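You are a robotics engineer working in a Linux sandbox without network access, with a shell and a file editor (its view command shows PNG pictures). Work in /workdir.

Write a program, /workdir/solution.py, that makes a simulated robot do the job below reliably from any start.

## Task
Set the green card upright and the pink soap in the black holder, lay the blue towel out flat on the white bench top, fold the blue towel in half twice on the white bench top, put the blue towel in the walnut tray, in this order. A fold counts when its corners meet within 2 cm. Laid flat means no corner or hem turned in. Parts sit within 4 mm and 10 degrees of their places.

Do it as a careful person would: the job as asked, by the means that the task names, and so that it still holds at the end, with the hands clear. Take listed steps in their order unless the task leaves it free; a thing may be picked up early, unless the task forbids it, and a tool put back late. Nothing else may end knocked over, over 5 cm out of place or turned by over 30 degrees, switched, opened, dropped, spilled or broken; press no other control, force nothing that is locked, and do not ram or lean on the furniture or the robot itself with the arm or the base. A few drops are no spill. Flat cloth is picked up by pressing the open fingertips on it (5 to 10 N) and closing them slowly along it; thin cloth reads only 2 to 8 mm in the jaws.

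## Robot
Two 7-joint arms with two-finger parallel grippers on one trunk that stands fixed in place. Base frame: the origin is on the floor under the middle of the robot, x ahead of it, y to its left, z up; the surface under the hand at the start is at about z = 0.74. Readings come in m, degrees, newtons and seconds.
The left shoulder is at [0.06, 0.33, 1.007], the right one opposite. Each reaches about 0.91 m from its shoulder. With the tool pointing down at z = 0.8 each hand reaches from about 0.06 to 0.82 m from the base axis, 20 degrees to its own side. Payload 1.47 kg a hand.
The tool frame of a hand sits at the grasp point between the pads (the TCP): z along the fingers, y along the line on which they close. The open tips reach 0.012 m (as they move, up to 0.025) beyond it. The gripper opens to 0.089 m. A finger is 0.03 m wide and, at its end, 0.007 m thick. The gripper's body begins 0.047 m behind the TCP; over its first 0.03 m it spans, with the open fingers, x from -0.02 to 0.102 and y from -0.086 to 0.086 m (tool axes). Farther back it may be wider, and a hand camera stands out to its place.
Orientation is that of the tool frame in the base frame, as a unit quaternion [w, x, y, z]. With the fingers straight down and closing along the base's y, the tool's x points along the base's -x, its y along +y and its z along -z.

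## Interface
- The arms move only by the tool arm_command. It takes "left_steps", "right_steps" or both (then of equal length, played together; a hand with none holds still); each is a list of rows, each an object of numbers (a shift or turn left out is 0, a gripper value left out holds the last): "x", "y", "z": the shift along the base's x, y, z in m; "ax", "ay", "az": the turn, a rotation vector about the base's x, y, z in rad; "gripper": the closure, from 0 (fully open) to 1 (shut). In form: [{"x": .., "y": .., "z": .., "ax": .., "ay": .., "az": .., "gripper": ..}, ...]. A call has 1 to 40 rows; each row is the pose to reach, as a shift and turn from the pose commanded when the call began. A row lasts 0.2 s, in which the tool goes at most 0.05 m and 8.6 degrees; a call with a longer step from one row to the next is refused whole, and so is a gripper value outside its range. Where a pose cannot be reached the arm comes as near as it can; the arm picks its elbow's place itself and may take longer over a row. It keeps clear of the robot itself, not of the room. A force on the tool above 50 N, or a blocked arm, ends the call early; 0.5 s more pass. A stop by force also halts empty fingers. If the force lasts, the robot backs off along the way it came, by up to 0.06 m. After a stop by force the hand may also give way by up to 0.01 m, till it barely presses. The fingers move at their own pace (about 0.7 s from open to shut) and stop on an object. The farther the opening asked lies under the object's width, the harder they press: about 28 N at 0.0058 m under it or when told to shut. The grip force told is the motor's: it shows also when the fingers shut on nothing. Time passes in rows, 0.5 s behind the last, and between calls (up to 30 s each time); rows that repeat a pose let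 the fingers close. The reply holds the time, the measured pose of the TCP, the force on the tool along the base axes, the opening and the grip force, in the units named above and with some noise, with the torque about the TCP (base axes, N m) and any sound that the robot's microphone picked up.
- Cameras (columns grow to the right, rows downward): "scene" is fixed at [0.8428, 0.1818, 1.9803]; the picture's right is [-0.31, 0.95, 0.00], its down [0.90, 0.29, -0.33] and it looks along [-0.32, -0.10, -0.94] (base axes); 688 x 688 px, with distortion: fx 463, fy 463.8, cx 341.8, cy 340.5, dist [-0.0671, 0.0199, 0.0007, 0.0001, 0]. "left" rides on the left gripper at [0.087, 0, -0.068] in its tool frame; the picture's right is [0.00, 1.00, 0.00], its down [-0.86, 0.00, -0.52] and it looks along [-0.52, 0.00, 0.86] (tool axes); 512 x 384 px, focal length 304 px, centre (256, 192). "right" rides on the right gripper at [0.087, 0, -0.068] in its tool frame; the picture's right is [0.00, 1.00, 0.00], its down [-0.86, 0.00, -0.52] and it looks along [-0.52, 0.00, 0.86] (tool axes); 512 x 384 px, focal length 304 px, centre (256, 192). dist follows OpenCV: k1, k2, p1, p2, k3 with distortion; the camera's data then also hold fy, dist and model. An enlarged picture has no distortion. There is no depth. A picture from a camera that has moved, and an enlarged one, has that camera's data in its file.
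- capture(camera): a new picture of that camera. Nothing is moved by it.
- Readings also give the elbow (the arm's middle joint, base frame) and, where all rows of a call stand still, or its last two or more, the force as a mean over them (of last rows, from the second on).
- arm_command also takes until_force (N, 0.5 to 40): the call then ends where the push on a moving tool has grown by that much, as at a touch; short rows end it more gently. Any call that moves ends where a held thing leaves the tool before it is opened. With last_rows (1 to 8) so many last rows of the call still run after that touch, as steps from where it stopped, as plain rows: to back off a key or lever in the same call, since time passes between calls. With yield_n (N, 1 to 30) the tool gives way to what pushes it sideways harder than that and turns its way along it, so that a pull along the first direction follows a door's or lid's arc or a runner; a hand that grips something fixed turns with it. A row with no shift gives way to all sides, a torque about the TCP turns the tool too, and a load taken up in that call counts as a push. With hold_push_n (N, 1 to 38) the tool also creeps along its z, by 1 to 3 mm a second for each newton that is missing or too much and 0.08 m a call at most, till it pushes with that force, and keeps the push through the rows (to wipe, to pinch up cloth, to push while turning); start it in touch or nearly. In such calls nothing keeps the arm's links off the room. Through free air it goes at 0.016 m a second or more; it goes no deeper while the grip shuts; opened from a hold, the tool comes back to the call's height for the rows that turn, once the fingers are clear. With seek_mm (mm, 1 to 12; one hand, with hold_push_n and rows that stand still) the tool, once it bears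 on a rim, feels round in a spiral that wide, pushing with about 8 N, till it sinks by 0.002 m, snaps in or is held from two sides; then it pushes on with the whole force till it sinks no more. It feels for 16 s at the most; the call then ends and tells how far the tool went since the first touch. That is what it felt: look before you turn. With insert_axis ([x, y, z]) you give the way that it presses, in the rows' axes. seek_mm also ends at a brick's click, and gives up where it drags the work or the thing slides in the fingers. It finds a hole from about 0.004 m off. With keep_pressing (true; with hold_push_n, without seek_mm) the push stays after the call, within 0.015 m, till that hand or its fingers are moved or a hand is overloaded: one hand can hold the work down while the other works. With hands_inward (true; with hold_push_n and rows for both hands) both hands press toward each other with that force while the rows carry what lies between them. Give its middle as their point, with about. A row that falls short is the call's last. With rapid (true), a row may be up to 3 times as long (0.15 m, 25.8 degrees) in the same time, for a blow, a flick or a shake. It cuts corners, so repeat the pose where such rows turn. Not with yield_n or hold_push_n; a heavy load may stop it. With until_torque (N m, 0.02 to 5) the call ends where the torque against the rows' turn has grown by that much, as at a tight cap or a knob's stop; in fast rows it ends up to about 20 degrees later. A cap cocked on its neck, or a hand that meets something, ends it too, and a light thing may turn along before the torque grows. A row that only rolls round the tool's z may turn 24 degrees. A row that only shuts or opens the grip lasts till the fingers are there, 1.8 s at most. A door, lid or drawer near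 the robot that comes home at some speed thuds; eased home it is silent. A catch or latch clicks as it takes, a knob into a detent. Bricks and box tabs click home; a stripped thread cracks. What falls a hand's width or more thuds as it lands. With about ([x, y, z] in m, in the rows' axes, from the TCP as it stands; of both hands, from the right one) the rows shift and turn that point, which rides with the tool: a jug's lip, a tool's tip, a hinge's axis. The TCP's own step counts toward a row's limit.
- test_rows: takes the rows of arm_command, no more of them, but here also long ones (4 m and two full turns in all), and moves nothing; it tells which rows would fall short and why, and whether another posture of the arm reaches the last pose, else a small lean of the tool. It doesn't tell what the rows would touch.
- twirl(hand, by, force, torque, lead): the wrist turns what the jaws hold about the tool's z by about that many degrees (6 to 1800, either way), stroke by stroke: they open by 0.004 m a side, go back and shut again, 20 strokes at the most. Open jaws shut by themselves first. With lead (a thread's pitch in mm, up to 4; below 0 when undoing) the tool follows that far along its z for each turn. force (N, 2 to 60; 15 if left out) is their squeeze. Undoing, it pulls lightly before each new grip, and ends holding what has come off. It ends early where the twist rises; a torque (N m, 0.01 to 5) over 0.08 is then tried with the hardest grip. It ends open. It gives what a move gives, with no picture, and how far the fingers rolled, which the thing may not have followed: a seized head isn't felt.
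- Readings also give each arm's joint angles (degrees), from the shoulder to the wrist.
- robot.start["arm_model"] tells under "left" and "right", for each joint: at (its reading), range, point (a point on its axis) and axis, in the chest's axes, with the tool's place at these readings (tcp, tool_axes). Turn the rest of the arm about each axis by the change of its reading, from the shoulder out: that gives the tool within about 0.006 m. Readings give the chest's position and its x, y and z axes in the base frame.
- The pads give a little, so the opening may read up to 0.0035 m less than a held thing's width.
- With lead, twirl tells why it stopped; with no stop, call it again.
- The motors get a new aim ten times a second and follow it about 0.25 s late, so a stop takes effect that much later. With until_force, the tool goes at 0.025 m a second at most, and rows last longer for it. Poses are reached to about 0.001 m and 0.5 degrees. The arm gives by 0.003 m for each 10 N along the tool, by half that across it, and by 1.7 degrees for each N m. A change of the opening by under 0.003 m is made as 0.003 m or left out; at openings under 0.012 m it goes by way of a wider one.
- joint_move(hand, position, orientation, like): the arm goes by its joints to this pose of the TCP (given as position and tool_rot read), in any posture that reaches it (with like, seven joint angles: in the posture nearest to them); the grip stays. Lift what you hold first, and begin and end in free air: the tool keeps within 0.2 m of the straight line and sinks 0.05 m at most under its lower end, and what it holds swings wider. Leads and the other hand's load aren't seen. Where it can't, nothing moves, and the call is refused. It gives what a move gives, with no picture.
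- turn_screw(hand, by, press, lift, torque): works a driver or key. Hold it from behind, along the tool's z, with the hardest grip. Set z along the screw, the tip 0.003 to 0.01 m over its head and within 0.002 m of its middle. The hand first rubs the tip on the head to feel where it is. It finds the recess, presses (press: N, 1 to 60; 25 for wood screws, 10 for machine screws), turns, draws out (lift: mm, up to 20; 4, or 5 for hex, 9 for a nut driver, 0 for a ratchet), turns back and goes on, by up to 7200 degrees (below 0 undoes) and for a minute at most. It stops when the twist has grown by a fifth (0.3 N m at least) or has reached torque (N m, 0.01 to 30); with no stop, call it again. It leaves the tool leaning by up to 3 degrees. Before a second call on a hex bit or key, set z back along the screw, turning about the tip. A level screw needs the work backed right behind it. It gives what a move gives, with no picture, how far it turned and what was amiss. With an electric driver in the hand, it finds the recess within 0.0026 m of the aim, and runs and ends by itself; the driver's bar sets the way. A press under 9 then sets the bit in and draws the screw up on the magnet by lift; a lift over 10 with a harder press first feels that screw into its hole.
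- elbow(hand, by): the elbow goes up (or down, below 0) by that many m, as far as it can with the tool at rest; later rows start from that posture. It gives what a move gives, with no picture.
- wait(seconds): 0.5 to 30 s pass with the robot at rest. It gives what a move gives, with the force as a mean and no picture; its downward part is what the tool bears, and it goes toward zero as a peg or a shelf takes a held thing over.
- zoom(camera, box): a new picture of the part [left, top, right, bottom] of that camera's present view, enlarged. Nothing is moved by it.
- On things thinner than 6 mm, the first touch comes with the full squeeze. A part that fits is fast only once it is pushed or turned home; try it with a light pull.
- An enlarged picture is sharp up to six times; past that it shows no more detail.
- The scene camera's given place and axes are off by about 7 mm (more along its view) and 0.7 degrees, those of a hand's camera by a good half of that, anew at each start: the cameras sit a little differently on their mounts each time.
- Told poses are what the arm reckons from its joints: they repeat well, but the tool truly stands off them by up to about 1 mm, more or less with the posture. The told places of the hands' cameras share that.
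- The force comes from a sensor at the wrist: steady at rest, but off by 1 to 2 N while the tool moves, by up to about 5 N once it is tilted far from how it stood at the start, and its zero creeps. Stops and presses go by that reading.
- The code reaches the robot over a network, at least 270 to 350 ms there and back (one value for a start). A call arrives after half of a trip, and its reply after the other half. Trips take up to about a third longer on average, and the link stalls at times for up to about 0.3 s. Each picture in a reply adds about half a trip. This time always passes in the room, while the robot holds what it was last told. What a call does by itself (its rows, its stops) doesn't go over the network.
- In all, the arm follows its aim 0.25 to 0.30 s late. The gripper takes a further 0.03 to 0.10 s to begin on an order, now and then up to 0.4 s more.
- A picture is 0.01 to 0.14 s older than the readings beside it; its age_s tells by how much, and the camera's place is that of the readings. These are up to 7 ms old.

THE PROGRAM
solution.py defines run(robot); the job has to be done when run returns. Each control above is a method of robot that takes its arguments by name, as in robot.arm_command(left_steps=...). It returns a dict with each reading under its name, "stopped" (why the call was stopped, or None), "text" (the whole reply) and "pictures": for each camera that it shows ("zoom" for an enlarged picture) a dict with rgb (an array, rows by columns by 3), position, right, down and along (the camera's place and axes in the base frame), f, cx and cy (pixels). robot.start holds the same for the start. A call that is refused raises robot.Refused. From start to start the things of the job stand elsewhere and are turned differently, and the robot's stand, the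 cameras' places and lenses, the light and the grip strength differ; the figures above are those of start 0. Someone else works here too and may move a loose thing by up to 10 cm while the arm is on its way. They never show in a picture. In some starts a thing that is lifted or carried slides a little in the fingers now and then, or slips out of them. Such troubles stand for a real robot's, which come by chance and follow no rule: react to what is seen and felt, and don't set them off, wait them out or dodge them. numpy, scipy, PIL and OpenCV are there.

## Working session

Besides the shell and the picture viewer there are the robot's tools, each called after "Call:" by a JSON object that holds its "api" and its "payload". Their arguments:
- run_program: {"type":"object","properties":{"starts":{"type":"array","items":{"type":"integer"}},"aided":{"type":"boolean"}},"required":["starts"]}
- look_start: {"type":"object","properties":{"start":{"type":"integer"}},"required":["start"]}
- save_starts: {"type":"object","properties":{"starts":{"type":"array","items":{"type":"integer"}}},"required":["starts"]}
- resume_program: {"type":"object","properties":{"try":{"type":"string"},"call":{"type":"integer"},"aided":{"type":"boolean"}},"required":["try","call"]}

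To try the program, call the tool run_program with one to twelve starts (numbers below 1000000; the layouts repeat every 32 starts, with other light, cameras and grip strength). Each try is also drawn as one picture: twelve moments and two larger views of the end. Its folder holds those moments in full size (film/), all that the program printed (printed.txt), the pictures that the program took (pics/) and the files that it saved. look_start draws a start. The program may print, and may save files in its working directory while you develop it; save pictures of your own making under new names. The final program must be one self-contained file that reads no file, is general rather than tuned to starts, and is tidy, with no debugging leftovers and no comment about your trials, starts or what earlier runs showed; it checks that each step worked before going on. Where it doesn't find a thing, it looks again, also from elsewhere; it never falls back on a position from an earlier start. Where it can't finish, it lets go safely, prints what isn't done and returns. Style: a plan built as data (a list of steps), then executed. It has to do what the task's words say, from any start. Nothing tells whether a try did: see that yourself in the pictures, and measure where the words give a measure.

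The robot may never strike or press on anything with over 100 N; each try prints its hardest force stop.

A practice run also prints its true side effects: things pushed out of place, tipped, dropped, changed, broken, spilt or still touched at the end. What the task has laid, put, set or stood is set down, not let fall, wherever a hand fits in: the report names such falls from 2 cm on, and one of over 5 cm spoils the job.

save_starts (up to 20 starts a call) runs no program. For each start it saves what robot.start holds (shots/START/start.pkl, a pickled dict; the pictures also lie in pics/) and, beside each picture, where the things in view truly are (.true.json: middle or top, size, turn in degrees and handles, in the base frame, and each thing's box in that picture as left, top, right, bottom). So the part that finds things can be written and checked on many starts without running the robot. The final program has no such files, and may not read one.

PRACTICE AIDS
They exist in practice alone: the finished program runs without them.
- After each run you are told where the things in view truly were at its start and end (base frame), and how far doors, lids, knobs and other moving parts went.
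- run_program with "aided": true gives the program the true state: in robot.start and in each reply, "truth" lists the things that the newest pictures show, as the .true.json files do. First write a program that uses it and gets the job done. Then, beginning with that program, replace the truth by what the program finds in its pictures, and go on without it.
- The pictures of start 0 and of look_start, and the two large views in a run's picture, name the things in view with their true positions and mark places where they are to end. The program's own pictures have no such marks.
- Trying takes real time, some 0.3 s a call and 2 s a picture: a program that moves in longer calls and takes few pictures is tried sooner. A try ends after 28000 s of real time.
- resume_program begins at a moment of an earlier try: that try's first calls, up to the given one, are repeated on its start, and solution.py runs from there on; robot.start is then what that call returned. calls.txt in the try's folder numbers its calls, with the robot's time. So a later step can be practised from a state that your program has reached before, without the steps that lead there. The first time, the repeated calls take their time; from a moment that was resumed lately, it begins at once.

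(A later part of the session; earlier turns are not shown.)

```bash
cd /workdir; cat src/h_cloth.py; cat dev.py; cat solution.py
```

```text
# ---------------------------------------------------------------- handling cloth

SIDE = {"left": 1, "right": -1}


class Room:
    """The free part of the bench."""

    def __init__(self, station):
        self.bench = station.bench
        self.shoulders = {h: chain.shoulder[:2] for h, chain in station.rig.chain.items()}
        self.grid = grid = Grid(self.bench.low - 0.4, self.bench.high + 0.3, 0.004)
        cells = np.insert(grid.places(np.ones(grid.shape, bool)), 2, TOP, axis=1)
        taken = KDTree(np.vstack([station.clutter, (9, 9)])).query(cells[:, :2], distance_upper_bound=0.02)[0] < 0.01
        for shape, extra in ((HOLDER, 0.006), (TRAY, 0.0)):
            taken |= np.all(np.abs(station.where(shape).inward(cells)[:, :2]) < shape.size[:2] / 2 + extra, axis=1)
        taken = ndimage.binary_fill_holes(taken.reshape(grid.shape))
        self.space = (ndimage.distance_transform_edt(~taken) - ndimage.distance_transform_edt(taken)) * grid.cell

    def apart(self, places):
        """How far the arms, seen from above, keep from each other with the hands at these places."""
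        gaps = []
        for hand in HANDS:
            arm, point = places[hand] - self.shoulders[hand], places[other(hand)] - self.shoulders[hand]
            share = np.clip(np.sum(arm * point, 1) / np.sum(arm * arm, 1), 0.0, 1.0)
            crossed = (SIDE[hand] * (arm[:, 0] * point[:, 1] - arm[:, 1] * point[:, 0]) > 0) & (share < 1)
            gaps.append(np.linalg.norm(point - share[:, None] * arm, axis=1) * np.where(crossed, -1, 1))
        return np.min(gaps, axis=0)

    def site(self, length, width, reaches, pairs=(), overhang=0.0, yaws=range(-45, 46, 5), taper=1.0):
        """The best place for a rectangle of cloth, whose back end may overhang and taper, after its cost.

        Each of `reaches` is a hand, a point of the rectangle and how far from the shoulder that may lie at most;
        each of `pairs` gives points at which the two hands have to be at once."""
        patch = np.array(list(product(np.linspace(-0.5, 0.5, 15), np.linspace(-0.5, 0.5, 9)))) * [length, width]
        patch[:, 1] *= np.minimum(taper + 1.4 * (patch[:, 0] / length + 0.5), 1.0)
        centres = self.bench.low + np.array(list(product(np.arange(0.08, 0.42, 0.01), np.arange(0.3, 1.05, 0.01))))
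        centres = centres[self.grid.read(self.space, centres) > min(0.1, 0.5 * self.grid.read(self.space, centres).max())]
        options = []
        for yaw in yaws:
            axes = turn(UP * math.radians(yaw))[:2, :2]
            points = centres[:, None] + patch @ axes.T
            space = self.grid.read(self.space, points).min(1)
            margin = self.bench.margin(points[:, patch[:, 0] >= overhang - length / 2]).min(1)
            cost = (100 * np.maximum(0.008 - space, 0) + 400 * np.maximum(-0.01 - space, 0) + 3 * np.maximum(0.06 - space, 0)
                    + 100 * np.maximum(0.015 - margin, 0) + 3 * np.maximum(0.05 - margin, 0)
                    + 0.002 * abs(wrap(yaw, 180)) + 4 * np.maximum(0.29 - points[..., 0].min(1), 0))
            for hand, point, limit in reaches:
                reach = np.linalg.norm(centres + axes @ point - self.shoulders[hand], axis=1)
                cost += 2 * np.maximum(reach - limit + 0.1, 0) + 25 * np.maximum(reach - limit, 0)
            for pair in pairs:
                cost += 15 * np.maximum(0.2 - self.apart({h: centres + axes @ point for h, point in pair.items()}), 0)
            options.append((cost.min(), yaw, centres[cost.argmin()]))
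        cost, yaw, centre = min(options, key=lambda option: option[0])
        return cost, Frame.level(at_height(centre, TOP), yaw)


class Pinch:
    """Where and how cloth is taken. The fingers close across `hem`, which points from the grip along the held edge.

    The hand shifts by `sweep` while they close, so that one finger can stand still."""

    def __init__(self, place, hem, opening=0.05, force=8.0, tilt=(0.0, 0.0), height=0.008, sweep=(0.0, 0.0)):
        self.place, self.hem, self.tilt, self.sweep = (np.array(v, float) for v in (place, hem, tilt, sweep))
        self.opening, self.force, self.height = opening, force, height

    @classmethod
    def at(cls, corner, along):
        """Across the one of a corner's hems that runs nearest to `along`."""
        hem, side = sorted(corner.edges, key=lambda edge: -edge @ along)
        return cls(corner.tip + 0.019 * hem + 0.021 * side, hem)


class Cloth:
    """Sees, pinches, carries and lays the towel."""

    def __init__(self, station):
        self.station, self.rig, self.eyes = station, station.rig, station.eyes
        self.holding = station.pinching
        self.centre = None

    def park(self, but=(), back=0.0):
        self.station.park([h for h in HANDS if h not in self.holding and h not in but], back)

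    def look(self, z=TOP + 0.005):
        """The towel's silhouette in the scene camera, with the free hands out of the way."""
        self.park()
        for _ in range(3):
            if self.centre is None:
                self.centre = self.find()
            view = self.eyes.look("scene", self.station.level_points(self.centre - 0.27, self.centre + 0.27, 2))
            outline = Outline(view, self.centre, 0.36, z)
            dev_outline(self, view, outline)  # DEV
            if outline.area < 0.008:
                self.centre = None
                continue
            self.centre = (outline.border.min(0) + outline.border.max(0)) / 2
            if view.inside(view.project(np.insert(outline.border, 2, TOP, axis=1)), 3).mean() > 0.97:
                break
        if self.centre is None:
            raise Trouble("the blue towel is not to be seen")
        self.station.heap = outline.points[::9]
        return outline

    def find(self):
        bench = self.station.bench
        for back in (0.0, 0.1):
            self.park(back=back)
            outline = Outline(self.eyes.look("scene"), (bench.low + bench.high) / 2, 0.72)
            if outline.area > 0.008:
                return outline.points.mean(0)
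        raise Trouble("the blue towel is not to be seen")

    def pose_for(self, hand, pinch, facing):
        """The open fingertips just over the cloth, both equally high unless the pinch has a tilt."""
        pose = Pose(at_height(pinch.place, TOP + pinch.height), angle_of(pinch.hem) + facing, pinch.tilt, pinch.opening)
        pose = self.rig.leaning(hand, pose, pinch.hem)
        return pose.but(UP * 0.012 * abs(pose.axes[2, 0]), opening=pinch.opening)

    def effort(self, hand, pose):
        roll = abs(self.rig.roll(hand, pose))
        return (roll / 180 + 0.3 * max(roll - 160, 0) + 10 * (roll > 172) + (np.linalg.norm(pose.lean) / 14) ** 2
                + 2000 * self.rig.chain[hand].overreach(pose.position, pose.lean))

    def approach(self, hand, pinch):
        """The better way round for the hand at a pinch, after its cost; above 10 it is not to be had."""
        options, obstacles = [], self.station.obstacles()
        for facing in (180, 0):
            pose = self.pose_for(hand, pinch, facing)
            cost = (self.effort(hand, pose) + (facing == 0) + 1500 * max(0.008 - pose.clearance(obstacles, pinch.opening), 0)
                    + 500 * max(0.022 - self.station.bench.margin(pinch.place), 0))
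            if other(hand) in self.holding:
                cost += 250 * max(0.05 - min(self.rig.gap({hand: pose.but(UP * z)}) for z in (0.0, 0.11)), 0)
            options.append((cost, facing))
        return min(options)

    def close_look(self, hand, corner, z=TOP + 0.005, within=0.035):
        """A corner as the hand's camera shows it, or None where it is not near its expected place."""
        view = self.eyes.look(hand, self.station.level_points(corner.tip - within - 0.04, corner.tip + within + 0.04, 2))
        outline = Outline(view, corner.tip, within + 0.065, z)
        near = [c for c in outline.corners if np.linalg.norm(c.tip - corner.tip) < within and c.inward @ corner.inward > 0.85]
        dev_corner(self, hand, view, outline, corner, near)  # DEV
        return near[0] if near else None

    def hover(self, pinches, facings):
        self.park(but=pinches)
        self.rig.travel({h: self.pose_for(h, p, facings[h]).but(z=TOP + 0.1, opening=p.opening) for h, p in pinches.items()})

    def take_corners(self, corners, hems):
        """Hovers over corners, looks at them closely and pinches each across a hem. Returns them as last seen."""
        pinches = {h: Pinch.at(corner, hems[h]) for h, corner in corners.items()}
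        facings = {h: self.approach(h, pinch)[1] for h, pinch in pinches.items()}
        self.hover(pinches, facings)
        closer = {h: self.close_look(h, corner) for h, corner in corners.items()}
        if not all(closer.values()):
            raise Trouble("a corner of the towel is not where it was")
        self.pinch({h: Pinch.at(corner, hems[h]) for h, corner in closer.items()}, facings)
        return closer

    def pinch(self, pinches, facings, feel=False):
        """Lowers the open fingertips, presses them on the cloth and closes them slowly."""
        poses = {h: self.pose_for(h, pinch, facings[h]) for h, pinch in pinches.items()}
        above = {h: self.rig.leaning(h, pose.but(z=TOP + 0.06, opening=pose.opening)) for h, pose in poses.items()}
        self.rig.go({h: [above[h]] + [poses[h]] * (not feel) for h in poses}, 0.12)
        if feel:
            self.rig.move({h: [pose] for h, pose in poses.items()}, 0.025, until_force=3)
        shares = np.r_[np.zeros(4), np.linspace(0, 1, 10 if any(p.sweep.any() for p in pinches.values()) else 4)[1:]]
        rows = {h: [self.rig.pose(h).but(at_height(p.sweep * min(1.1 * share, 1), 0.0), opening=p.opening * (1 - share))
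                    for share in shares] for h, p in pinches.items()}
        self.holding.update(facings)
        self.rig.play(rows, hold_push_n=max(p.force for p in pinches.values()))
        show(self.rig, 'pinched lean %s' % [round(np.linalg.norm(p.lean)) for p in poses.values()])  # DEV
        self.check_grips()

    def empty_hands(self):
        return [h for h in self.holding if self.rig.opening(h) < 0.0018]

    def check_grips(self):
        if self.empty_hands():
            raise Trouble("the fingers hold no cloth")

    def let_go(self, hands, opening=0.05):
        rows = {h: [self.rig.pose(h).but(opening=opening)] * 2 for h in hands}
        for hand in rows:
            self.holding.pop(hand, None)
        if rows:
            self.rig.play(rows)
            self.rig.rise(rows, TOP + 0.14)

    def put_down(self):
        """Lowers whatever cloth is held onto free bench and lets go of it."""
        self.let_go(self.empty_hands())
        self.park()
        if self.holding and (self.edge()[0][2] > TOP + 0.05 or self.station.bench.margin(self.edge()[0]) < 0.02):
            site = Room(self.station).site(0.34, 0.3, [(h, (0.1, SIDE[h] * 0.1), 0.7) for h in self.holding])[1]
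            self.raise_grips()
            self.carry(site, [(-0.05, 0.35), (0.1, 0.035)], 0.2 * (len(self.holding) - 1))
        self.let_go(self.holding)

    def edge(self):
        """The middle, direction and span of what the hands hold."""
        places = [self.rig.position(h) for h in HANDS if h in self.holding]
        line = places[0] - places[-1]
        return np.mean(places, 0), wrap(angle_of(line) - 90), np.linalg.norm(line[:2])

    def path(self, stops, twist=0.0):
        """The holding hands' poses through these stops: each a middle, a direction and a span of the held edge."""
        middle, yaw, span = self.edge()
        last, line = np.r_[middle, yaw if len(self.holding) == 2 else stops[0][1], span], []
        for index, (middle, yaw, span) in enumerate(stops):
            stop = np.r_[middle, yaw, span]
            count = math.ceil(max(np.linalg.norm((stop - last)[:3]) / 0.085, abs(stop[3] - last[3]) / 20, 1))
            line += [(last + share * (stop - last), (1 - share) * (index == 0)) for share in np.linspace(0, 1, count + 1)[1:]]
            last = stop
        paths = {}
        for hand, facing in self.holding.items():
            places = [stop[:3] + at_height(SIDE[hand] * stop[4] / 2 * across(direction(stop[3])), 0.0) for stop, _ in line]
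            azimuths = np.array([self.rig.chain[hand].azimuth(place) for place in places])
            rolls = np.array([stop[3] for stop, _ in line]) - 90 * SIDE[hand] + facing + twist - azimuths
            rolls = np.unwrap(np.r_[self.rig.roll(hand, self.rig.pose(hand)), rolls], period=360)
            rolls = np.clip(rolls[1:] + (rolls[0] - rolls[1]) * np.array([lag for _, lag in line]), -160, 160)
            paths[hand] = [self.rig.leaning(hand, Pose(*pose)) for pose in zip(places, azimuths + rolls)]
        return paths

    def carry(self, site, stops, span=0.0, twist=0.0):
        """Takes the held edge along a site's middle line, through stops given by their place along it and height."""
        self.rig.go(self.path([(site.outward((x, 0.0, z)), wrap(site.yaw, 180), span) for x, z in stops], twist), 0.22)
        self.check_grips()

    def raise_grips(self, z=TOP + 0.11):
        self.rig.go({h: [self.rig.leaning(h, self.rig.pose(h).but(z=max(z, self.rig.position(h)[2])))] for h in self.holding}, 0.15)
        self.check_grips()

    def stretch(self, limit):
        """Draws the hands apart till the cloth is taut. Returns the span."""
        middle, yaw, _ = self.edge()
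        stopped = self.rig.move(self.path([(middle, yaw, limit)]), 0.025, until_force=2)
        show(self.rig, f'stretched {self.edge()[2]:.3f}')  # DEV
        self.check_grips()
        return self.edge()[2] if stopped else limit
import glob, os, time, json
for _f in sorted(glob.glob('/workdir/src/*.py')):
    exec(compile(open(_f).read(), _f, 'exec'), globals())
np.set_printoptions(precision=4, suppress=True, linewidth=200)
def truth(r, name):
    st = r.state if hasattr(r,'state') else r
    for t in st.get('truth') or []:
        if t['name']==name: return t
def proj(p, X):
    v=np.asarray(X)-p['position']; return np.array([p['cx']+p['f']*(v@p['right'])/(v@p['along']), p['cy']+p['f']*(v@p['down'])/(v@p['along'])])
def szoom(rig, X, half=0.25):
    p=rig.robot.start['pictures']['scene'] if 'scene' in rig.robot.start['pictures'] else None
    if p is None:
        p=rig.call('capture',camera='scene')['pictures']['scene']; rig.robot.start['pictures']['scene']=p
    u,w=proj(p,X); s=half*p['f']/((np.asarray(X)-p['position'])@p['along'])
    return rig.call('zoom',camera='scene',box=[int(max(u-s,0)),int(max(w-s,0)),int(min(u+s,688)),int(min(w+s,688))])
def log(*a):
    print(*a,file=open('log.txt','a'))
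def show(rig, tag):
    s=rig.state
    log(f"[{s['clock']:.1f} rt{time.time()-T0:.0f}] {tag} {(s.get('stopped') or '')[:70]}", *[f"{h[0]}: p={rig.position(h).round(3)} F={rig.force(h)} o={rig.opening(h)}" for h in HANDS])
T0=time.time()

def xpinch(rig, poses, force=6, opening=0.04, n=2):
    rig.move({h:[p.but(z=max(p.position[2]+0.05,0.83),opening=opening),p] for h,p in poses.items()})
    P={h:p.but(z=0.748) for h,p in poses.items()}
    rig.move({h:[p] for h,p in P.items()},speed=0.1)
    P={h:rig.pose(h) for h in poses}
    rig.play({h:[p]*3+[p.but(opening=o) for o in np.linspace(opening,0,n+1)[1:]] for h,p in P.items()},hold_push_n=force); show(rig,'pinched')
def near_heading(rig,h,pos,hd):
    az=rig.chain[h].azimuth(pos); return az+wrap(hd-az,180)
def park(rig):
    rig.move({'left':[Pose([0.25,0.55,1.0],45,opening=0.04)],'right':[Pose([0.25,-0.55,1.0],-45,opening=0.04)]})
def tc(rig):
    t=truth(rig,'blue towel'); C=np.array(t['own_corners']); log('  corners',C.tolist(),'open',t['lies_open'],'top',t['top_z'],'edges',np.linalg.norm(C-np.roll(C,-1,0),axis=1).round(3)); return C
def variant():
    n=int(open('/workdir/variant').read()); open('/workdir/variant','w').write(str(n+1)); log('variant',n); return n
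def look(rig,half=0.3):
    c=truth(rig,'blue towel')['centre']; szoom(rig,c,half); return tc(rig)
def aside(rig,hands=HANDS):
    rig.move({h:[Pose([0.30,0.42*(1 if h=='left' else -1),0.95],rig.pose(h).heading,opening=0.04)] for h in hands})

def autolean(rig,h,p):
    d=np.asarray(p)-rig.chain[h].shoulder; r=np.linalg.norm(d[:2])
    for l in np.radians(np.arange(0,62,2)):
        if math.hypot(r-0.272*math.sin(l)-0.076*math.cos(l), d[2]+0.272*math.cos(l)-0.076*math.sin(l))<0.62: break
    return unit(d[:2])*math.degrees(l)
def xfold(rig,src,dst,opening=0.04,inset=0.014,short=0.047,peak=0.35,zend=0.755,lean0=0):
    P={}; d={}
    for h in src:
        d[h]=unit(dst[h]-src[h]); p=at_height(src[h]+d[h]*inset,0.78)
        hd=near_heading(rig,h,p,angle_of(d[h])+90)
        P[h]=Pose(p,hd,direction(hd)*(lean0.get(h,0) if lean0 else 0))
    xpinch(rig,P,opening=opening)
    way={}
    for h in src:
        a=P[h].position[:2]; b=dst[h]-d[h]*short; L=np.linalg.norm(b-a)
        pts=[at_height(a+(b-a)*(0.5*(1-np.cos(t))/2+0.5*t/np.pi),0.745+(zend-0.745)*t/np.pi+peak*L*np.sin(t)) for t in np.linspace(0,np.pi,9)[1:]]
        way[h]=[P[h].but(position=q,lean=autolean(rig,h,q)) for q in pts]
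    rig.move(way,speed=0.15); show(rig,'over'); look(rig,0.25)
    rig.move({h:[rig.pose(h).but(opening=0.04)]+[rig.pose(h).but(z=0.88,lean=autolean(rig,h,rig.pose(h).but(z=0.88).position))] for h in src},speed=0.2); show(rig,'released')
    aside(rig,list(src))
def epinch(rig,h,edge,d,force,opening,tilt,gap=0.003,z=0.752,sweep=0.0):
    p=at_height(edge+d*(opening/2-gap),z); P=Pose(p,near_heading(rig,h,p,angle_of(d)+90),d*tilt)
    rig.move({h:[P.but(z=0.81,opening=opening),P]})
    rig.play({h:[P]*4+[P.but(opening=opening*(1-s),shift=at_height(d*sweep*s,0)) for s in (0.33,0.67,1)]+[P.but(opening=0,shift=at_height(d*sweep,0))]},hold_push_n=force)
    show(rig,f'pinch F{force} o{opening} t{tilt} g{gap} s{sweep}')
    return P
def fold2(rig,h,src,dst,mode,opening=0.05,F=10,short=0.06,peak=0.45,zend=0.775,endlean=0,inset=None):
    d=unit(dst-src)
    p=at_height(src+d*(inset if inset is not None else opening/2+0.002 if mode=='A' else 0.018),0.752)
    P=Pose(p,near_heading(rig,h,p,angle_of(d)+(90 if mode=='A' else 0)))
    rig.move({h:[P.but(z=0.83,opening=opening),P]})
    rig.play({h:[P]*4+[P.but(opening=opening*s) for s in (0.5,0)]},hold_push_n=F); show(rig,'pinched')
    a=p[:2]; b=dst-d*short; L=np.linalg.norm(b-a)
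    ts=np.linspace(0,np.pi,9)[1:]
    pts=[at_height(a+(b-a)*(0.5*(1-np.cos(t))/2+0.5*t/np.pi),0.748+(zend-0.748)*t/np.pi+peak*L*np.sin(t)) for t in ts]
    rig.move({h:[P.but(position=q,lean=autolean(rig,h,q)-d*endlean*t/np.pi) for q,t in zip(pts,ts)]},speed=0.15); show(rig,'over'); rig.call('capture',camera=h); tc(rig)
    Q=rig.pose(h)
    rig.move({h:[Q.but(opening=0.06),Q.but(z=0.88,lean=autolean(rig,h,Q.but(z=0.88).position))]},speed=0.2)
    aside(rig,[h])

def hzoom(rig,h,X,half):
    A=rig.tool(h).axes; pos=rig.tool(h).origin+A@[0.087,0,-0.068]
    p=dict(position=pos,right=A@[0,1,0],down=A@[-0.857,0,-0.515],along=A@[-0.515,0,0.857],f=304,cx=256,cy=192)
    u,w=proj(p,X); s=half*304/((np.asarray(X)-pos)@p['along'])
    u=np.clip(u,s,512-s); w=np.clip(w,0.75*s,384-0.75*s)
    return rig.call('zoom',camera=h,box=[int(u-s),int(w-0.75*s),int(u+s),int(w+0.75*s)])

def spread(C):
    return np.linalg.norm(C[:,None,:2]-C[None,:,:2],axis=2).max().round(4)
def press_close(rig,P,F,op):
    Q={h:rig.pose(h) for h in P}
    rig.play({h:[q]*5+[q.but(opening=op*s) for s in (0.75,0.5,0.25,0)] for h,q in Q.items()},hold_push_n=F); show(rig,'pinched')
def arc(a,b,z0,z1,peak,n=8):
    L=np.linalg.norm(b-a); ts=np.linspace(0,np.pi,n+1)[1:]
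    return [at_height(a+(b-a)*(0.5*(1-np.cos(t))/2+0.5*t/np.pi),z0+(z1-z0)*t/np.pi+peak*L*np.sin(t)) for t in ts], ts/np.pi
def rot2(a): return np.array([[np.cos(np.radians(a)),-np.sin(np.radians(a))],[np.sin(np.radians(a)),np.cos(np.radians(a))]])
def offs(rig,ref):
    t=truth(rig,'blue towel'); C=np.array(t['own_corners'])[:,:2]; Q=np.array(t['corners'])[:,:2]
    E=Q-np.roll(Q,1,0); a=np.degrees(np.angle(np.sum(np.linalg.norm(E,axis=1)*np.exp(4j*np.arctan2(E[:,1],E[:,0]))))/4); a=ref+wrap(a-ref,90)
    o=(C-C.mean(0))@rot2(a)*1000
    log('  offs',o.round(0).astype(int).tolist(),'ang',round(a),'spread',spread(C),'open',t['lies_open'],'top',t['top_z'],'centre',t['centre']); return o
def apinch(rig,P,d,op,w,F,n=8):
    Q={h:rig.pose(h) for h in P}; D={h:at_height(d[h] if isinstance(d,dict) else d,0) for h in P}
    rig.play({h:[q]*6+[q.but(opening=op-(op-w)*s,shift=D[h]*(op-w)*s/2) for s in np.linspace(0,1,n+1)[1:]]+[q.but(opening=0,shift=D[h]*(op-w)/2)] for h,q in Q.items()},hold_push_n=F); show(rig,'pinched')
def fit(rig,h,p): return p.but(lean=autolean(rig,h,p.position),opening=p.opening)
def home(rig,hands=HANDS):
    for h in hands:
        s=1 if h=='left' else -1
        P=Pose([0.30,0.52*s,1.0],38*s); q=rig.chain[h].solve(P.tcp,P.axes)
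        x,y,z,w=Rotation.from_matrix(P.axes).as_quat()
        try: rig.call('joint_move',hand=h,position=P.tcp.tolist(),orientation=[w,x,y,z],like=np.degrees(q).tolist())
        except rig.robot.Refused as e: log('refused',e)
        log('home',h,rig.state['clock'],rig.joints(h),rig.state['stopped'])

import pickle, traceback
_call=Rig.call
def _counted(self,control,**a):
    r=_call(self,control,**a); self.n=getattr(self,'n',0)+1
    if control=='arm_command' and ('short' in r['text'] or 'not reach' in r['text']): log('   TEXT',self.n,r['text'][:300].replace('\n',' '))
    return r
Rig.call=_counted
SHAPES={s.name:s for s in (HOLDER,CARD,SOAP,TRAY)}
def checkpoint(st,tag='',extra=None):
    n=st.rig.n; log(f'[{st.rig.state["clock"]:.0f} rt{time.time()-T0:.0f}] CK {n} {tag}')
    pickle.dump(dict(n=n,pics=st.pics,mount={h:(f.origin,f.axes) for h,f in st.eyes.mount.items()},cast=st.eyes.cast,offset=st.eyes.offset,low=st.bench.low,
        things={s.name:(f.origin,f.axes) for s,f in st.things.items()},held={h:(s.name,g.origin,g.axes) for h,(s,g) in st.held.items()},clutter=st.clutter,heap=st.heap,extra=extra,clock=st.rig.state['clock'],tcp=st.rig.tool('left').origin),open(f'ck_{n}.pkl','wb'))
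def station(robot):
    if robot.start['clock']<0.01:
        st=Station(robot); st.pics=robot.start['pictures']; st.extra=None; return st,True
    for f in sorted(glob.glob('/workdir/runs/*/ck_*.pkl'),reverse=True):
        if f.split('/')[3].split('_start')[1].split('_')[0]!=os.getcwd().split('_start')[1].split('_')[0]: continue
        d=pickle.load(open(f,'rb'))
        if abs(d['clock']-robot.start['clock'])<1.5 and np.linalg.norm(d['tcp']-robot.start['left_position'])<0.003: break
    else: raise Exception('no checkpoint %s'%robot.start['clock'])
    log('resumed',f)
    robot.start['pictures']=d['pics']; st=Station(robot); st.pics=d['pics']; st.rig.n=d['n']
    st.eyes.mount={h:Frame(*v) for h,v in d['mount'].items()}; st.eyes.cast=d['cast']; st.eyes.offset=d['offset']; st.bench.low=d['low']
    st.things={SHAPES[n]:Frame(*v) for n,v in d['things'].items()}; st.held={h:(SHAPES[n],Frame(o,a)) for h,(n,o,a) in d['held'].items()}
    st.clutter=d['clutter']; st.heap=d['heap']; st.extra=d['extra']; return st,False
def load(run,n,cam=None):
    f=glob.glob(f'/workdir/runs/{run}/pics/{n:03d}_*.json'); f=[x for x in f if 'true' not in x][0]; p=json.load(open(f)); p['rgb']=cv2.imread(f[:-5]+'.png')[...,::-1]
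    v=View(p); ck=sorted(glob.glob(f'/workdir/runs/{run}/ck_*.pkl')) or sorted(glob.glob(f'/workdir/runs/*_start{run.split("start")[1]}/ck_*.pkl'))
    if ck:
        d=pickle.load(open(ck[-1],'rb')); cam=cam or ('scene' if v.position[2]>1.6 else 'left'); v.cast=d['cast'][cam]
        v.position=v.position+(d['offset'][cam] if cam=='scene' else (v.axes@d['mount'][cam][1].T)@d['offset'][cam])
        v.bench=Bench.__new__(Bench); v.bench.low=d['low']
    return v
def dev_parts(F,hand,part,holder):
    T={t['name']:t for t in F.rig.state.get('truth') or []}; tool=F.rig.tool(hand); g=F.station.held[hand][1]
    if part.shape.name in T and HOLDER.name in T:
        log('   err(tool axes) held',((tool@g).outward(UP*part.shape.size[2]/2)-T[part.shape.name]['centre'])@tool.axes*1000,'holder',(holder.origin+UP*0.015-T[HOLDER.name]['centre'])@tool.axes*1000)
def dev_draw(v,O,C=None,size=400,z=TOP+0.005):
    im=np.ascontiguousarray(O.grid.from_above(v,z)[0][...,::-1]); im=np.clip(im*(200/max(np.percentile(im,90),60)),0,255).astype(np.uint8); im[~O.seen]//=2
    k=size/im.shape[0]; im=cv2.resize(im,None,fx=k,fy=k,interpolation=cv2.INTER_AREA)
    P=lambda p: tuple(np.round(O.grid.index(p)*k).astype(int).tolist())
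    for c in O.corners[:5]:
        if c.doubt>7: continue
        col=(0,200,0) if c.doubt<2 else (0,165,255)
        for e,l in zip(c.edges,c.lengths): cv2.line(im,P(c.tip),P(c.tip+e*min(l,0.08)),col,1,cv2.LINE_AA)
        cv2.putText(im,'%.1f'%c.doubt,tuple(np.add(P(c.tip),-c.inward*16+[-12,4]).astype(int).tolist()),0,0.45,(0,0,255),1,cv2.LINE_AA)
    if C is not None:
        for i,c in enumerate(C): cv2.putText(im,str(i),tuple(np.add(P(c),(-4,4)).tolist()),0,0.4,(0,255,255),1,cv2.LINE_AA)
    return im
def dev_truth(c):
    t=truth(c.rig,'blue towel'); return (np.array(t['own_corners']),t['lies_open']) if t and 'own_corners' in t else (None,None)
def dev_outline(c,view,O):
    C,op=dev_truth(c); n=c.rig.n
    cv2.imwrite(f'o_{n:03d}.png',dev_draw(view,O,C))
    log(f'[{c.rig.state["clock"]:.0f} rt{time.time()-T0:.0f}] look {n} area {O.area/LENGTH/WIDTH:.2f} open {op}',*['| %.1f %s'%(k.doubt,'' if C is None else '#%d d%.0f'%(np.linalg.norm(C[:,:2]-k.tip,axis=1).argmin(),1000*np.linalg.norm(C[:,:2]-k.tip,axis=1).min())) for k in O.corners[:4] if k.doubt<6])
def dev_corner(c,hand,view,O,corner,near):
    C,op=dev_truth(c); n=c.rig.n
    cv2.imwrite(f'c_{n:03d}.png',dev_draw(view,O,C,250))
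    if not near: return log('  close',n,hand,'none')
    k=near[0]; log('  close',n,hand,'doubt %.1f moved'%k.doubt,((k.tip-corner.tip)*1000).round(),'' if C is None else '#%d d%.1f'%(np.linalg.norm(C[:,:2]-k.tip,axis=1).argmin(),1000*np.linalg.norm(C[:,:2]-k.tip,axis=1).min()))
def dev_fold(F,tag):
    if tag=='down': F.rig.call('capture',camera=max(F.cloth.holding,key=lambda h:F.rig.position(h)[0]))
    t=truth(F.rig,'blue towel')
    if not t or 'own_corners' not in t: return
    C=np.array(t['own_corners']); R=rot2(F.yaw); Z=((C[:,2]-TOP)*1000).round().astype(int).tolist(); C=C[:,:2]
    if spread(C)>0.15:
        out=[]
        for a,b in((0,3),(1,2)):
            lo,hi=(a,b) if Z[a]<Z[b] else (b,a); out.append((((C[lo]@R)[1]),((C[hi]-C[lo])@R*1000).round().astype(int).tolist()))
        log(f'[{F.rig.state["clock"]:.0f} rt{time.time()-T0:.0f}]',tag,'top-base L,R',[o[1] for o in sorted(out,reverse=True)],'z',Z,'open',t['lies_open'])
    else:
        o=np.array(getattr(F,'order',np.argsort(Z))); log(f'[{F.rig.state["clock"]:.0f} rt{time.time()-T0:.0f}]',tag,'layers',((C[o]-C[o[0]])@R*1000).round().astype(int).tolist(),'z',np.array(Z)[o].tolist(),'#',o.tolist(),'SPREAD %.1f'%(spread(C)*1000),'open',t['lies_open'],'top',t['top_z'])
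def dev_sheet(F,z,tag):
    K=F.sheet(z); T=np.array([k.tip for k in K]); log('  sides',(np.linalg.norm(T-np.roll(T,-1,0),axis=1)*1000).round(),'yaw %.0f'%F.yaw,T.mean(0).round(3)); dev_fold(F,tag)
X=dict(sweep=0.021,op=0.05,F=8,inset=0.017,tilt=14,end=0,short=0.063,z=0.06,comb=None,nearer=0.005,ahead=0.01,top=0.08,tgap=0.008,tF=10,ttilt=14,zc=0.09,lc=14,pre=0.05,zend=0.03,lend=14)
def vary(V):
    v=V[variant()%len(V)]; X.update(v); log(v)
def dev_side(F,hand='right'):
    rig=F.rig; t=truth(rig,'blue towel'); C=np.array(t['own_corners']).mean(0); way=direction(F.yaw)
    rig.travel({hand:Pose(at_height(C[:2]-across(way)*0.05+way*0.0,TOP+0.07),F.yaw,opening=0.089)})
    rig.call('capture',camera=hand); rig.rise([hand],TOP+0.14)
exec(open('/workdir/dev.py').read())
def run(robot):
    vary([{},dict(zc=0.07),dict(lc=-25,lend=0),dict(zc=0.12,lc=-40,lend=0,pre=0.06)])
    try:
        st,fresh=station(robot); c=Cloth(st); F=Folder(c); F.order=[3,0,1,2]; c.centre=np.array([0.5,0.1])
        F.put_away(); dev_side(F); dev_fold(F,'TRAY'); log(truth(st.rig,'walnut tray')['centre'])
    except Exception: log(traceback.format_exc())
```

```bash
cd /workdir; cat src/a_base.py src/b_rig.py
```

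```text
import math
from copy import copy
from functools import cached_property
from itertools import cycle, product, takewhile

import cv2
import numpy as np
from scipy import ndimage, optimize
from scipy.spatial import KDTree, distance_matrix
from scipy.spatial.transform import Rotation

HANDS = ("left", "right")
UP = np.array([0.0, 0.0, 1.0])
MAX_OPENING = 0.089
TIPS = 0.025
TOP = 0.74


# ---------------------------------------------------------------- geometry

def other(hand):
    return HANDS[1 - HANDS.index(hand)]


def unit(v):
    v = np.asarray(v, float)
    return v / max(np.linalg.norm(v), 1e-12)


def wrap(angle, period=360.0):
    return (angle + period / 2) % period - period / 2


def direction(angle):
    return np.array([math.cos(math.radians(angle)), math.sin(math.radians(angle))])


def angle_of(v):
    return math.degrees(math.atan2(v[1], v[0]))


def across(v):
    return np.array([-v[1], v[0]])


def at_height(xy, z):
    return np.array([xy[0], xy[1], z], float)


def turn(vector):
    return cv2.Rodrigues(np.asarray(vector, float))[0]


def turn_vector(matrix):
    return Rotation.from_matrix(matrix).as_rotvec()


def tool_axes(heading, lean=(0.0, 0.0)):
    """Fingers down with the camera side towards `heading`, then the tips swung along `lean` (degrees)."""
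    x = at_height(direction(heading), 0.0)
    upright = np.column_stack([x, np.cross(-UP, x), -UP])
    return turn(np.radians([lean[1], -lean[0], 0.0])) @ upright


def tip_reach(opening):
    """How far the fingertips stand beyond the tool point."""
    return TIPS - 0.013 * (opening / MAX_OPENING) ** 2


def box_corners(box):
    return np.array(list(product(*np.transpose(box))))


class Frame:
    """A place with three axes."""

    def __init__(self, origin, axes):
        self.origin, self.axes = np.array(origin, float), np.array(axes, float)

    @classmethod
    def level(cls, origin, yaw):
        return cls(origin, turn(UP * math.radians(yaw)))

    @property
    def yaw(self):
        return angle_of(self.axes[:, 0])

    @property
    def tilt(self):
        return math.degrees(math.acos(min(1.0, abs(self.axes[2, 2]))))

    def outward(self, points):
        return np.asarray(points, float) @ self.axes.T + self.origin

    def inward(self, points):
        return (np.asarray(points, float) - self.origin) @ self.axes

    def inverse(self):
        return Frame(self.inward(np.zeros(3)), self.axes.T)

    def __matmul__(self, other):
        return Frame(self.outward(other.origin), self.axes @ other.axes)


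class Chain:
    """Kinematics of one arm."""

    def __init__(self, model, chest, chest_axes):
        frame = np.array(chest_axes, float).T
        self.zero = np.radians(model["at"])
        self.limits = np.radians(model["range"])
        self.points = np.array(model["point"]) @ frame.T + chest
        self.axes = np.array([unit(frame @ a) for a in model["axis"]])
        self.tcp = frame @ model["tcp"] + chest
        self.tool = Rotation.from_matrix(frame @ np.array(model["tool_axes"]).T).as_matrix()
        self.shoulder = self.points[0]
        self.spin = np.sign(self.axes[0][2])

    def forward(self, q):
        rot, shift = np.eye(3), np.zeros(3)
        points, axes = np.empty((7, 3)), np.empty((7, 3))
        for i in range(7):
            points[i], axes[i] = rot @ self.points[i] + shift, rot @ self.axes[i]
            step = turn(axes[i] * (q[i] - self.zero[i]))
            rot, shift = step @ rot, step @ (shift - points[i]) + points[i]
        return rot @ self.tcp + shift, rot @ self.tool, points, axes

    def azimuth(self, position):
        return angle_of(np.asarray(position)[:2] - self.shoulder[:2])

    def overreach(self, tips, leans):
        """By how much the arm is too short for fingertips at a place, with each of these leans of the fingers."""
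        leans = np.radians(leans)
        size = np.linalg.norm(leans, axis=-1, keepdims=True)
        offset = tips - self.shoulder
        along = np.concatenate([leans * np.sinc(size / np.pi), -np.cos(size)], -1) @ offset
        return np.maximum(np.hypot(along - 0.272, np.sqrt(offset @ offset - along ** 2) - 0.076) - 0.625, 0.0)

    def solve(self, position, axes, seed=None):
        """Elbow-up joint angles for a pose, or None."""
        if seed is None:
            azimuth = self.azimuth(position)
            roll = self.spin * wrap(azimuth - angle_of(axes[:, 0]))
            seed = np.radians([self.spin * azimuth, 20.0, 0.0, 100.0, 0.0, 80.0, roll])
        q = np.array(seed, float)
        for _ in range(40):
            tcp, tool, points, joint_axes = self.forward(q)
            error = np.r_[position - tcp, 0.3 * cv2.Rodrigues(axes @ tool.T)[0].ravel(), -0.02 * q[2]]
            if np.linalg.norm(error[:6]) < 3e-4 and abs(q[2]) < 0.02:
                return q
            jacobian = np.vstack([np.cross(joint_axes, tcp - points).T, 0.3 * joint_axes.T, 0.02 * np.eye(7)[2]])
            step = np.linalg.solve(jacobian.T @ jacobian + 1e-5 * np.eye(7), jacobian.T @ error)
            q = np.clip(q + step * min(1.0, 0.4 / np.abs(step).max()), self.limits[:, 0] + 0.05, self.limits[:, 1] - 0.05)
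            q[3] = max(q[3], math.radians(32.0))
        return None


# ---------------------------------------------------------------- the robot

class Trouble(Exception):
    """A step did not go as planned."""


class Pose:
    """A hand's place: where its shut fingertips are, the heading of its camera side, the fingers' lean, the opening."""

    BALLS = np.array([(0.0, 0.0, 0.0, 0.03), (0.0, -0.03, -0.05, 0.03), (0.0, 0.03, -0.05, 0.03), (0.085, 0.0, -0.07, 0.03),
                      (0.0, 0.0, -0.1, 0.05), (0.0, 0.0, -0.17, 0.055), (0.0, 0.0, -0.24, 0.06)])

    def __init__(self, position, heading, lean=(0.0, 0.0), opening=None):
        self.position = np.array(position, float)
        self.heading = float(heading)
        self.lean = np.array(lean, float)
        self.opening = opening

    @classmethod
    def of(cls, tool):
        fingers = tool.axes[:, 2]
        lean = unit(fingers[:2]) * math.degrees(math.atan2(np.linalg.norm(fingers[:2]), -fingers[2]))
        upright = turn(np.radians([-lean[1], lean[0], 0.0])) @ tool.axes
        return cls(tool.origin + TIPS * fingers, angle_of(upright[:, 0]), lean)

    @cached_property
    def axes(self):
        return tool_axes(self.heading, self.lean)

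    @property
    def tcp(self):
        return self.position - TIPS * self.axes[:, 2]

    @property
    def tool(self):
        return Frame(self.tcp, self.axes)

    def but(self, shift=(0.0, 0.0, 0.0), z=None, **changes):
        fields = dict(position=self.position, heading=self.heading, lean=self.lean, opening=None)
        fields.update(changes)
        pose = Pose(**fields)
        pose.position += shift
        if z is not None:
            pose.position[2] = z
        return pose

    def clearance(self, points, opening):
        """The least distance from the hand, with its camera, to these points."""
        if not len(points):
            return 1.0
        local, half = self.tool.inward(points), opening / 2
        local[:, 1] = np.abs(local[:, 1])
        parts = np.array([[(-0.016, 0.0, -0.03), (0.016, half + 0.012, tip_reach(opening))],
                          [(-0.02, 0.0, -0.2), (0.02, half + 0.042, -0.022)],
                          [(-0.04, 0.0, -0.2), (0.105, 0.045, -0.047)]])
        outside = np.maximum(parts[:, :1] - local, local - parts[:, 1:])
        return float((np.linalg.norm(np.maximum(outside, 0), axis=2) + np.minimum(outside.max(2), 0)).min())


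class Rig:
    """The robot's calls, with its newest readings."""

    def __init__(self, robot):
        self.robot = robot
        self.state = dict(robot.start)
        chest = np.array(self.state["chest position"], float)
        self.chain = {h: Chain(robot.start["arm_model"][h], chest, self.state["chest axes"]) for h in HANDS}

    def call(self, control, **arguments):
        reply = getattr(self.robot, control)(**arguments)
        self.state.update(reply)
        return reply

    def tool(self, hand):
        w, x, y, z = self.state[hand + "_tool_rot"]
        return Frame(self.state[hand + "_position"], Rotation.from_quat([x, y, z, w]).as_matrix())

    def pose(self, hand):
        return Pose.of(self.tool(hand))

    def position(self, hand):
        return self.pose(hand).position

    def opening(self, hand):
        return self.state[hand + "_opening"]

    def force(self, hand):
        return np.array(self.state[hand + "_ft_force"], float)

    def joints(self, hand):
        return np.array(self.state[hand + "_joint angles"], float)

    def solids(self, hand):
        """Sets of points whose hulls hold the arm's links, the hand and its camera."""
        joints, tool = self.chain[hand].forward(np.radians(self.joints(hand)))[2], self.tool(hand)
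        ball = 0.068 * np.array([unit(way) for way in product((-1, 0, 1), repeat=3)])
        line = [joints[0], joints[3], joints[4], joints[5], joints[6], tool.outward(UP * -0.14)]
        links = [np.vstack([a + ball, b + ball]) for a, b in zip(line, line[1:])]
        parts = [[(-0.02, -0.03, -0.05), (0.02, 0.03, TIPS)], [(-0.04, -0.065, -0.14), (0.04, 0.065, -0.03)],
                 [(0.0, -0.025, -0.1), (0.115, 0.025, -0.045)]]
        return links + [tool.outward(box_corners(part)) for part in parts]

    def roll(self, hand, pose):
        """The wrist's turn away from its middle."""
        return wrap(pose.heading - self.chain[hand].azimuth(pose.position))

    def leaning(self, hand, pose, line=None):
        """The pose with the fingers swung outward, along `line` if given, as far as the arm needs to reach it."""
        outward = unit((pose.position - self.chain[hand].shoulder)[:2])
        way = outward if line is None else line * np.copysign(1.0, line @ outward)
        leans = pose.lean + np.arange(0.0, 56.0)[:, None] * way
        return pose.but(lean=leans[np.argmin(self.chain[hand].overreach(pose.position, leans))], opening=pose.opening)

    def gap(self, poses, forearms=True):
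        """The room between the arms, with these hands at these poses and any other where it is."""
        balls = []
        for hand, chain in self.chain.items():
            pose = poses.get(hand) or self.pose(hand)
            balls.append(np.column_stack([pose.tool.outward(Pose.BALLS[:, :3]), Pose.BALLS[:, 3]]))
            joints = chain.solve(pose.tcp, pose.axes) if forearms else None
            if joints is not None:
                elbow, wrist = chain.forward(joints)[2][[3, 5]]
                balls[-1] = np.vstack([balls[-1], np.insert(np.linspace(elbow, wrist, 8), 3, 0.06, axis=1)])
        return (distance_matrix(balls[0][:, :3], balls[1][:, :3]) - balls[0][:, 3:] - balls[1][:, 3]).min()

    def between(self, hand, a, b, share):
        """The pose part way from a to b, with the wrist turning the way that its range allows."""
        chain = self.chain[hand]
        sweep = wrap(chain.azimuth(b.position) - chain.azimuth(a.position)) + self.roll(hand, b) - self.roll(hand, a)
        return Pose(a.position + share * (b.position - a.position), a.heading + share * sweep,
                    a.lean + share * (b.lean - a.lean), b.opening)

    def sample(self, paths, speed):
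        """Poses one row apart along the hands' paths."""
        last = {h: self.pose(h) for h in paths}
        rows = {h: [] for h in paths}
        for leg in range(max(len(p) for p in paths.values())):
            goals = {h: p[min(leg, len(p) - 1)] for h, p in paths.items()}
            count = 1
            for h, goal in goals.items():
                half = self.between(h, last[h], goal, 0.5)
                spin = 2 * math.hypot(half.heading - last[h].heading, np.linalg.norm(half.lean - last[h].lean))
                shift = np.linalg.norm(goal.position - last[h].position) + TIPS * math.radians(spin) * 0.5
                count = max(count, math.ceil(shift / min(0.2 * speed, 0.045)), math.ceil(spin / 7.5))
            for h, goal in goals.items():
                rows[h] += [self.between(h, last[h], goal, (i + 1) / count) for i in range(count)]
            last = goals
        return rows

    @staticmethod
    def row(pose, tool):
        values = np.r_[pose.tcp - tool.origin, turn_vector(pose.axes @ tool.axes.T)]
        row = dict(zip(("x", "y", "z", "ax", "ay", "az"), values.tolist()))
        if pose.opening is not None:
            row["gripper"] = float(np.clip(1.0 - pose.opening / MAX_OPENING, 0.0, 1.0))
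        return row

    def miss(self, hand, pose):
        """How far the hand is from a pose, in rows."""
        tool = self.tool(hand)
        spin = np.degrees(np.linalg.norm(turn_vector(pose.axes @ tool.axes.T)))
        return max(np.linalg.norm(pose.tcp - tool.origin) / 0.05, spin / 8.6)

    def play(self, rows, **options):
        """Sends poses as rows, in as few calls as may be. Returns why the arms stopped, or None."""
        rows = {h: list(poses) for h, poses in rows.items()}
        while all(rows.values()):
            gap = max(self.miss(h, poses[0]) for h, poses in rows.items())
            if gap > 1.8:
                return "an arm fell short"
            steps = {}
            for h, poses in rows.items():
                if gap > 0.98:
                    poses.insert(0, self.between(h, self.pose(h), poses[0], 0.5))
                tool = self.tool(h)
                near = takewhile(lambda p: np.linalg.norm(turn_vector(p.axes @ tool.axes.T)) < 2.8, poses[:40])
                steps[h] = [self.row(pose, tool) for pose in near]
            count = min(len(s) for s in steps.values())
            reply = self.call("arm_command", **{h + "_steps": s[:count] for h, s in steps.items()}, **options)
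            if reply["stopped"]:
                return reply["stopped"]
            rows = {h: poses[count:] for h, poses in rows.items()}
        return None

    def move(self, paths, speed=0.235, **options):
        rows = self.sample(paths, speed)
        room = min(self.gap(dict(zip(rows, poses)), False) for poses in zip(*rows.values()))
        if room < min(0.005, self.gap({}, False) - 0.002):
            return "the hands would meet"
        return self.play(rows, **options)

    def go(self, paths, speed=0.235):
        """A move that has to arrive."""
        stopped = self.move(paths, speed)
        if stopped or any(self.miss(h, path[-1]) > 0.4 for h, path in paths.items()):
            raise Trouble(stopped or "an arm fell short")

    def route(self, hand, goal, height):
        """Up to a safe height, over, and down to the goal."""
        start, goal = self.pose(hand), self.leaning(hand, goal)
        if np.linalg.norm((goal.position - start.position)[:2]) < 0.012 and abs(wrap(goal.heading - start.heading)) < 6:
            return [goal] * 3
        return [self.leaning(hand, start.but(z=max(height, start.position[2]))),
                self.leaning(hand, goal.but(z=max(height, goal.position[2]), opening=goal.opening)), goal]

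    def travel(self, goals, height=TOP + 0.13):
        self.go({h: self.route(h, goal, height) for h, goal in goals.items()})

    def grip(self, openings):
        self.play({h: [self.pose(h).but(opening=opening)] for h, opening in openings.items()})

    def rise(self, hands, z, speed=0.18):
        low = [h for h in hands if self.position(h)[2] < z - 0.005]
        if low:
            self.play(self.sample({h: [self.leaning(h, self.pose(h).but(z=z))] for h in low}, speed))

    def unwind(self, hand, pose):
        """Goes to a pose by the joints, ending with the elbow up."""
        self.rise([hand], TOP + 0.18)
        if self.position(hand)[2] < TOP + 0.14:
            raise Trouble(f"the {hand} hand cannot rise")
        joints = self.chain[hand].solve(pose.tcp, pose.axes)
        x, y, z, w = Rotation.from_matrix(pose.axes).as_quat().tolist()
        try:
            self.call("joint_move", hand=hand, position=pose.tcp.tolist(), orientation=[w, x, y, z],
                      like=np.degrees(joints).tolist())
        except self.robot.Refused:
            self.move({hand: [pose]})
```

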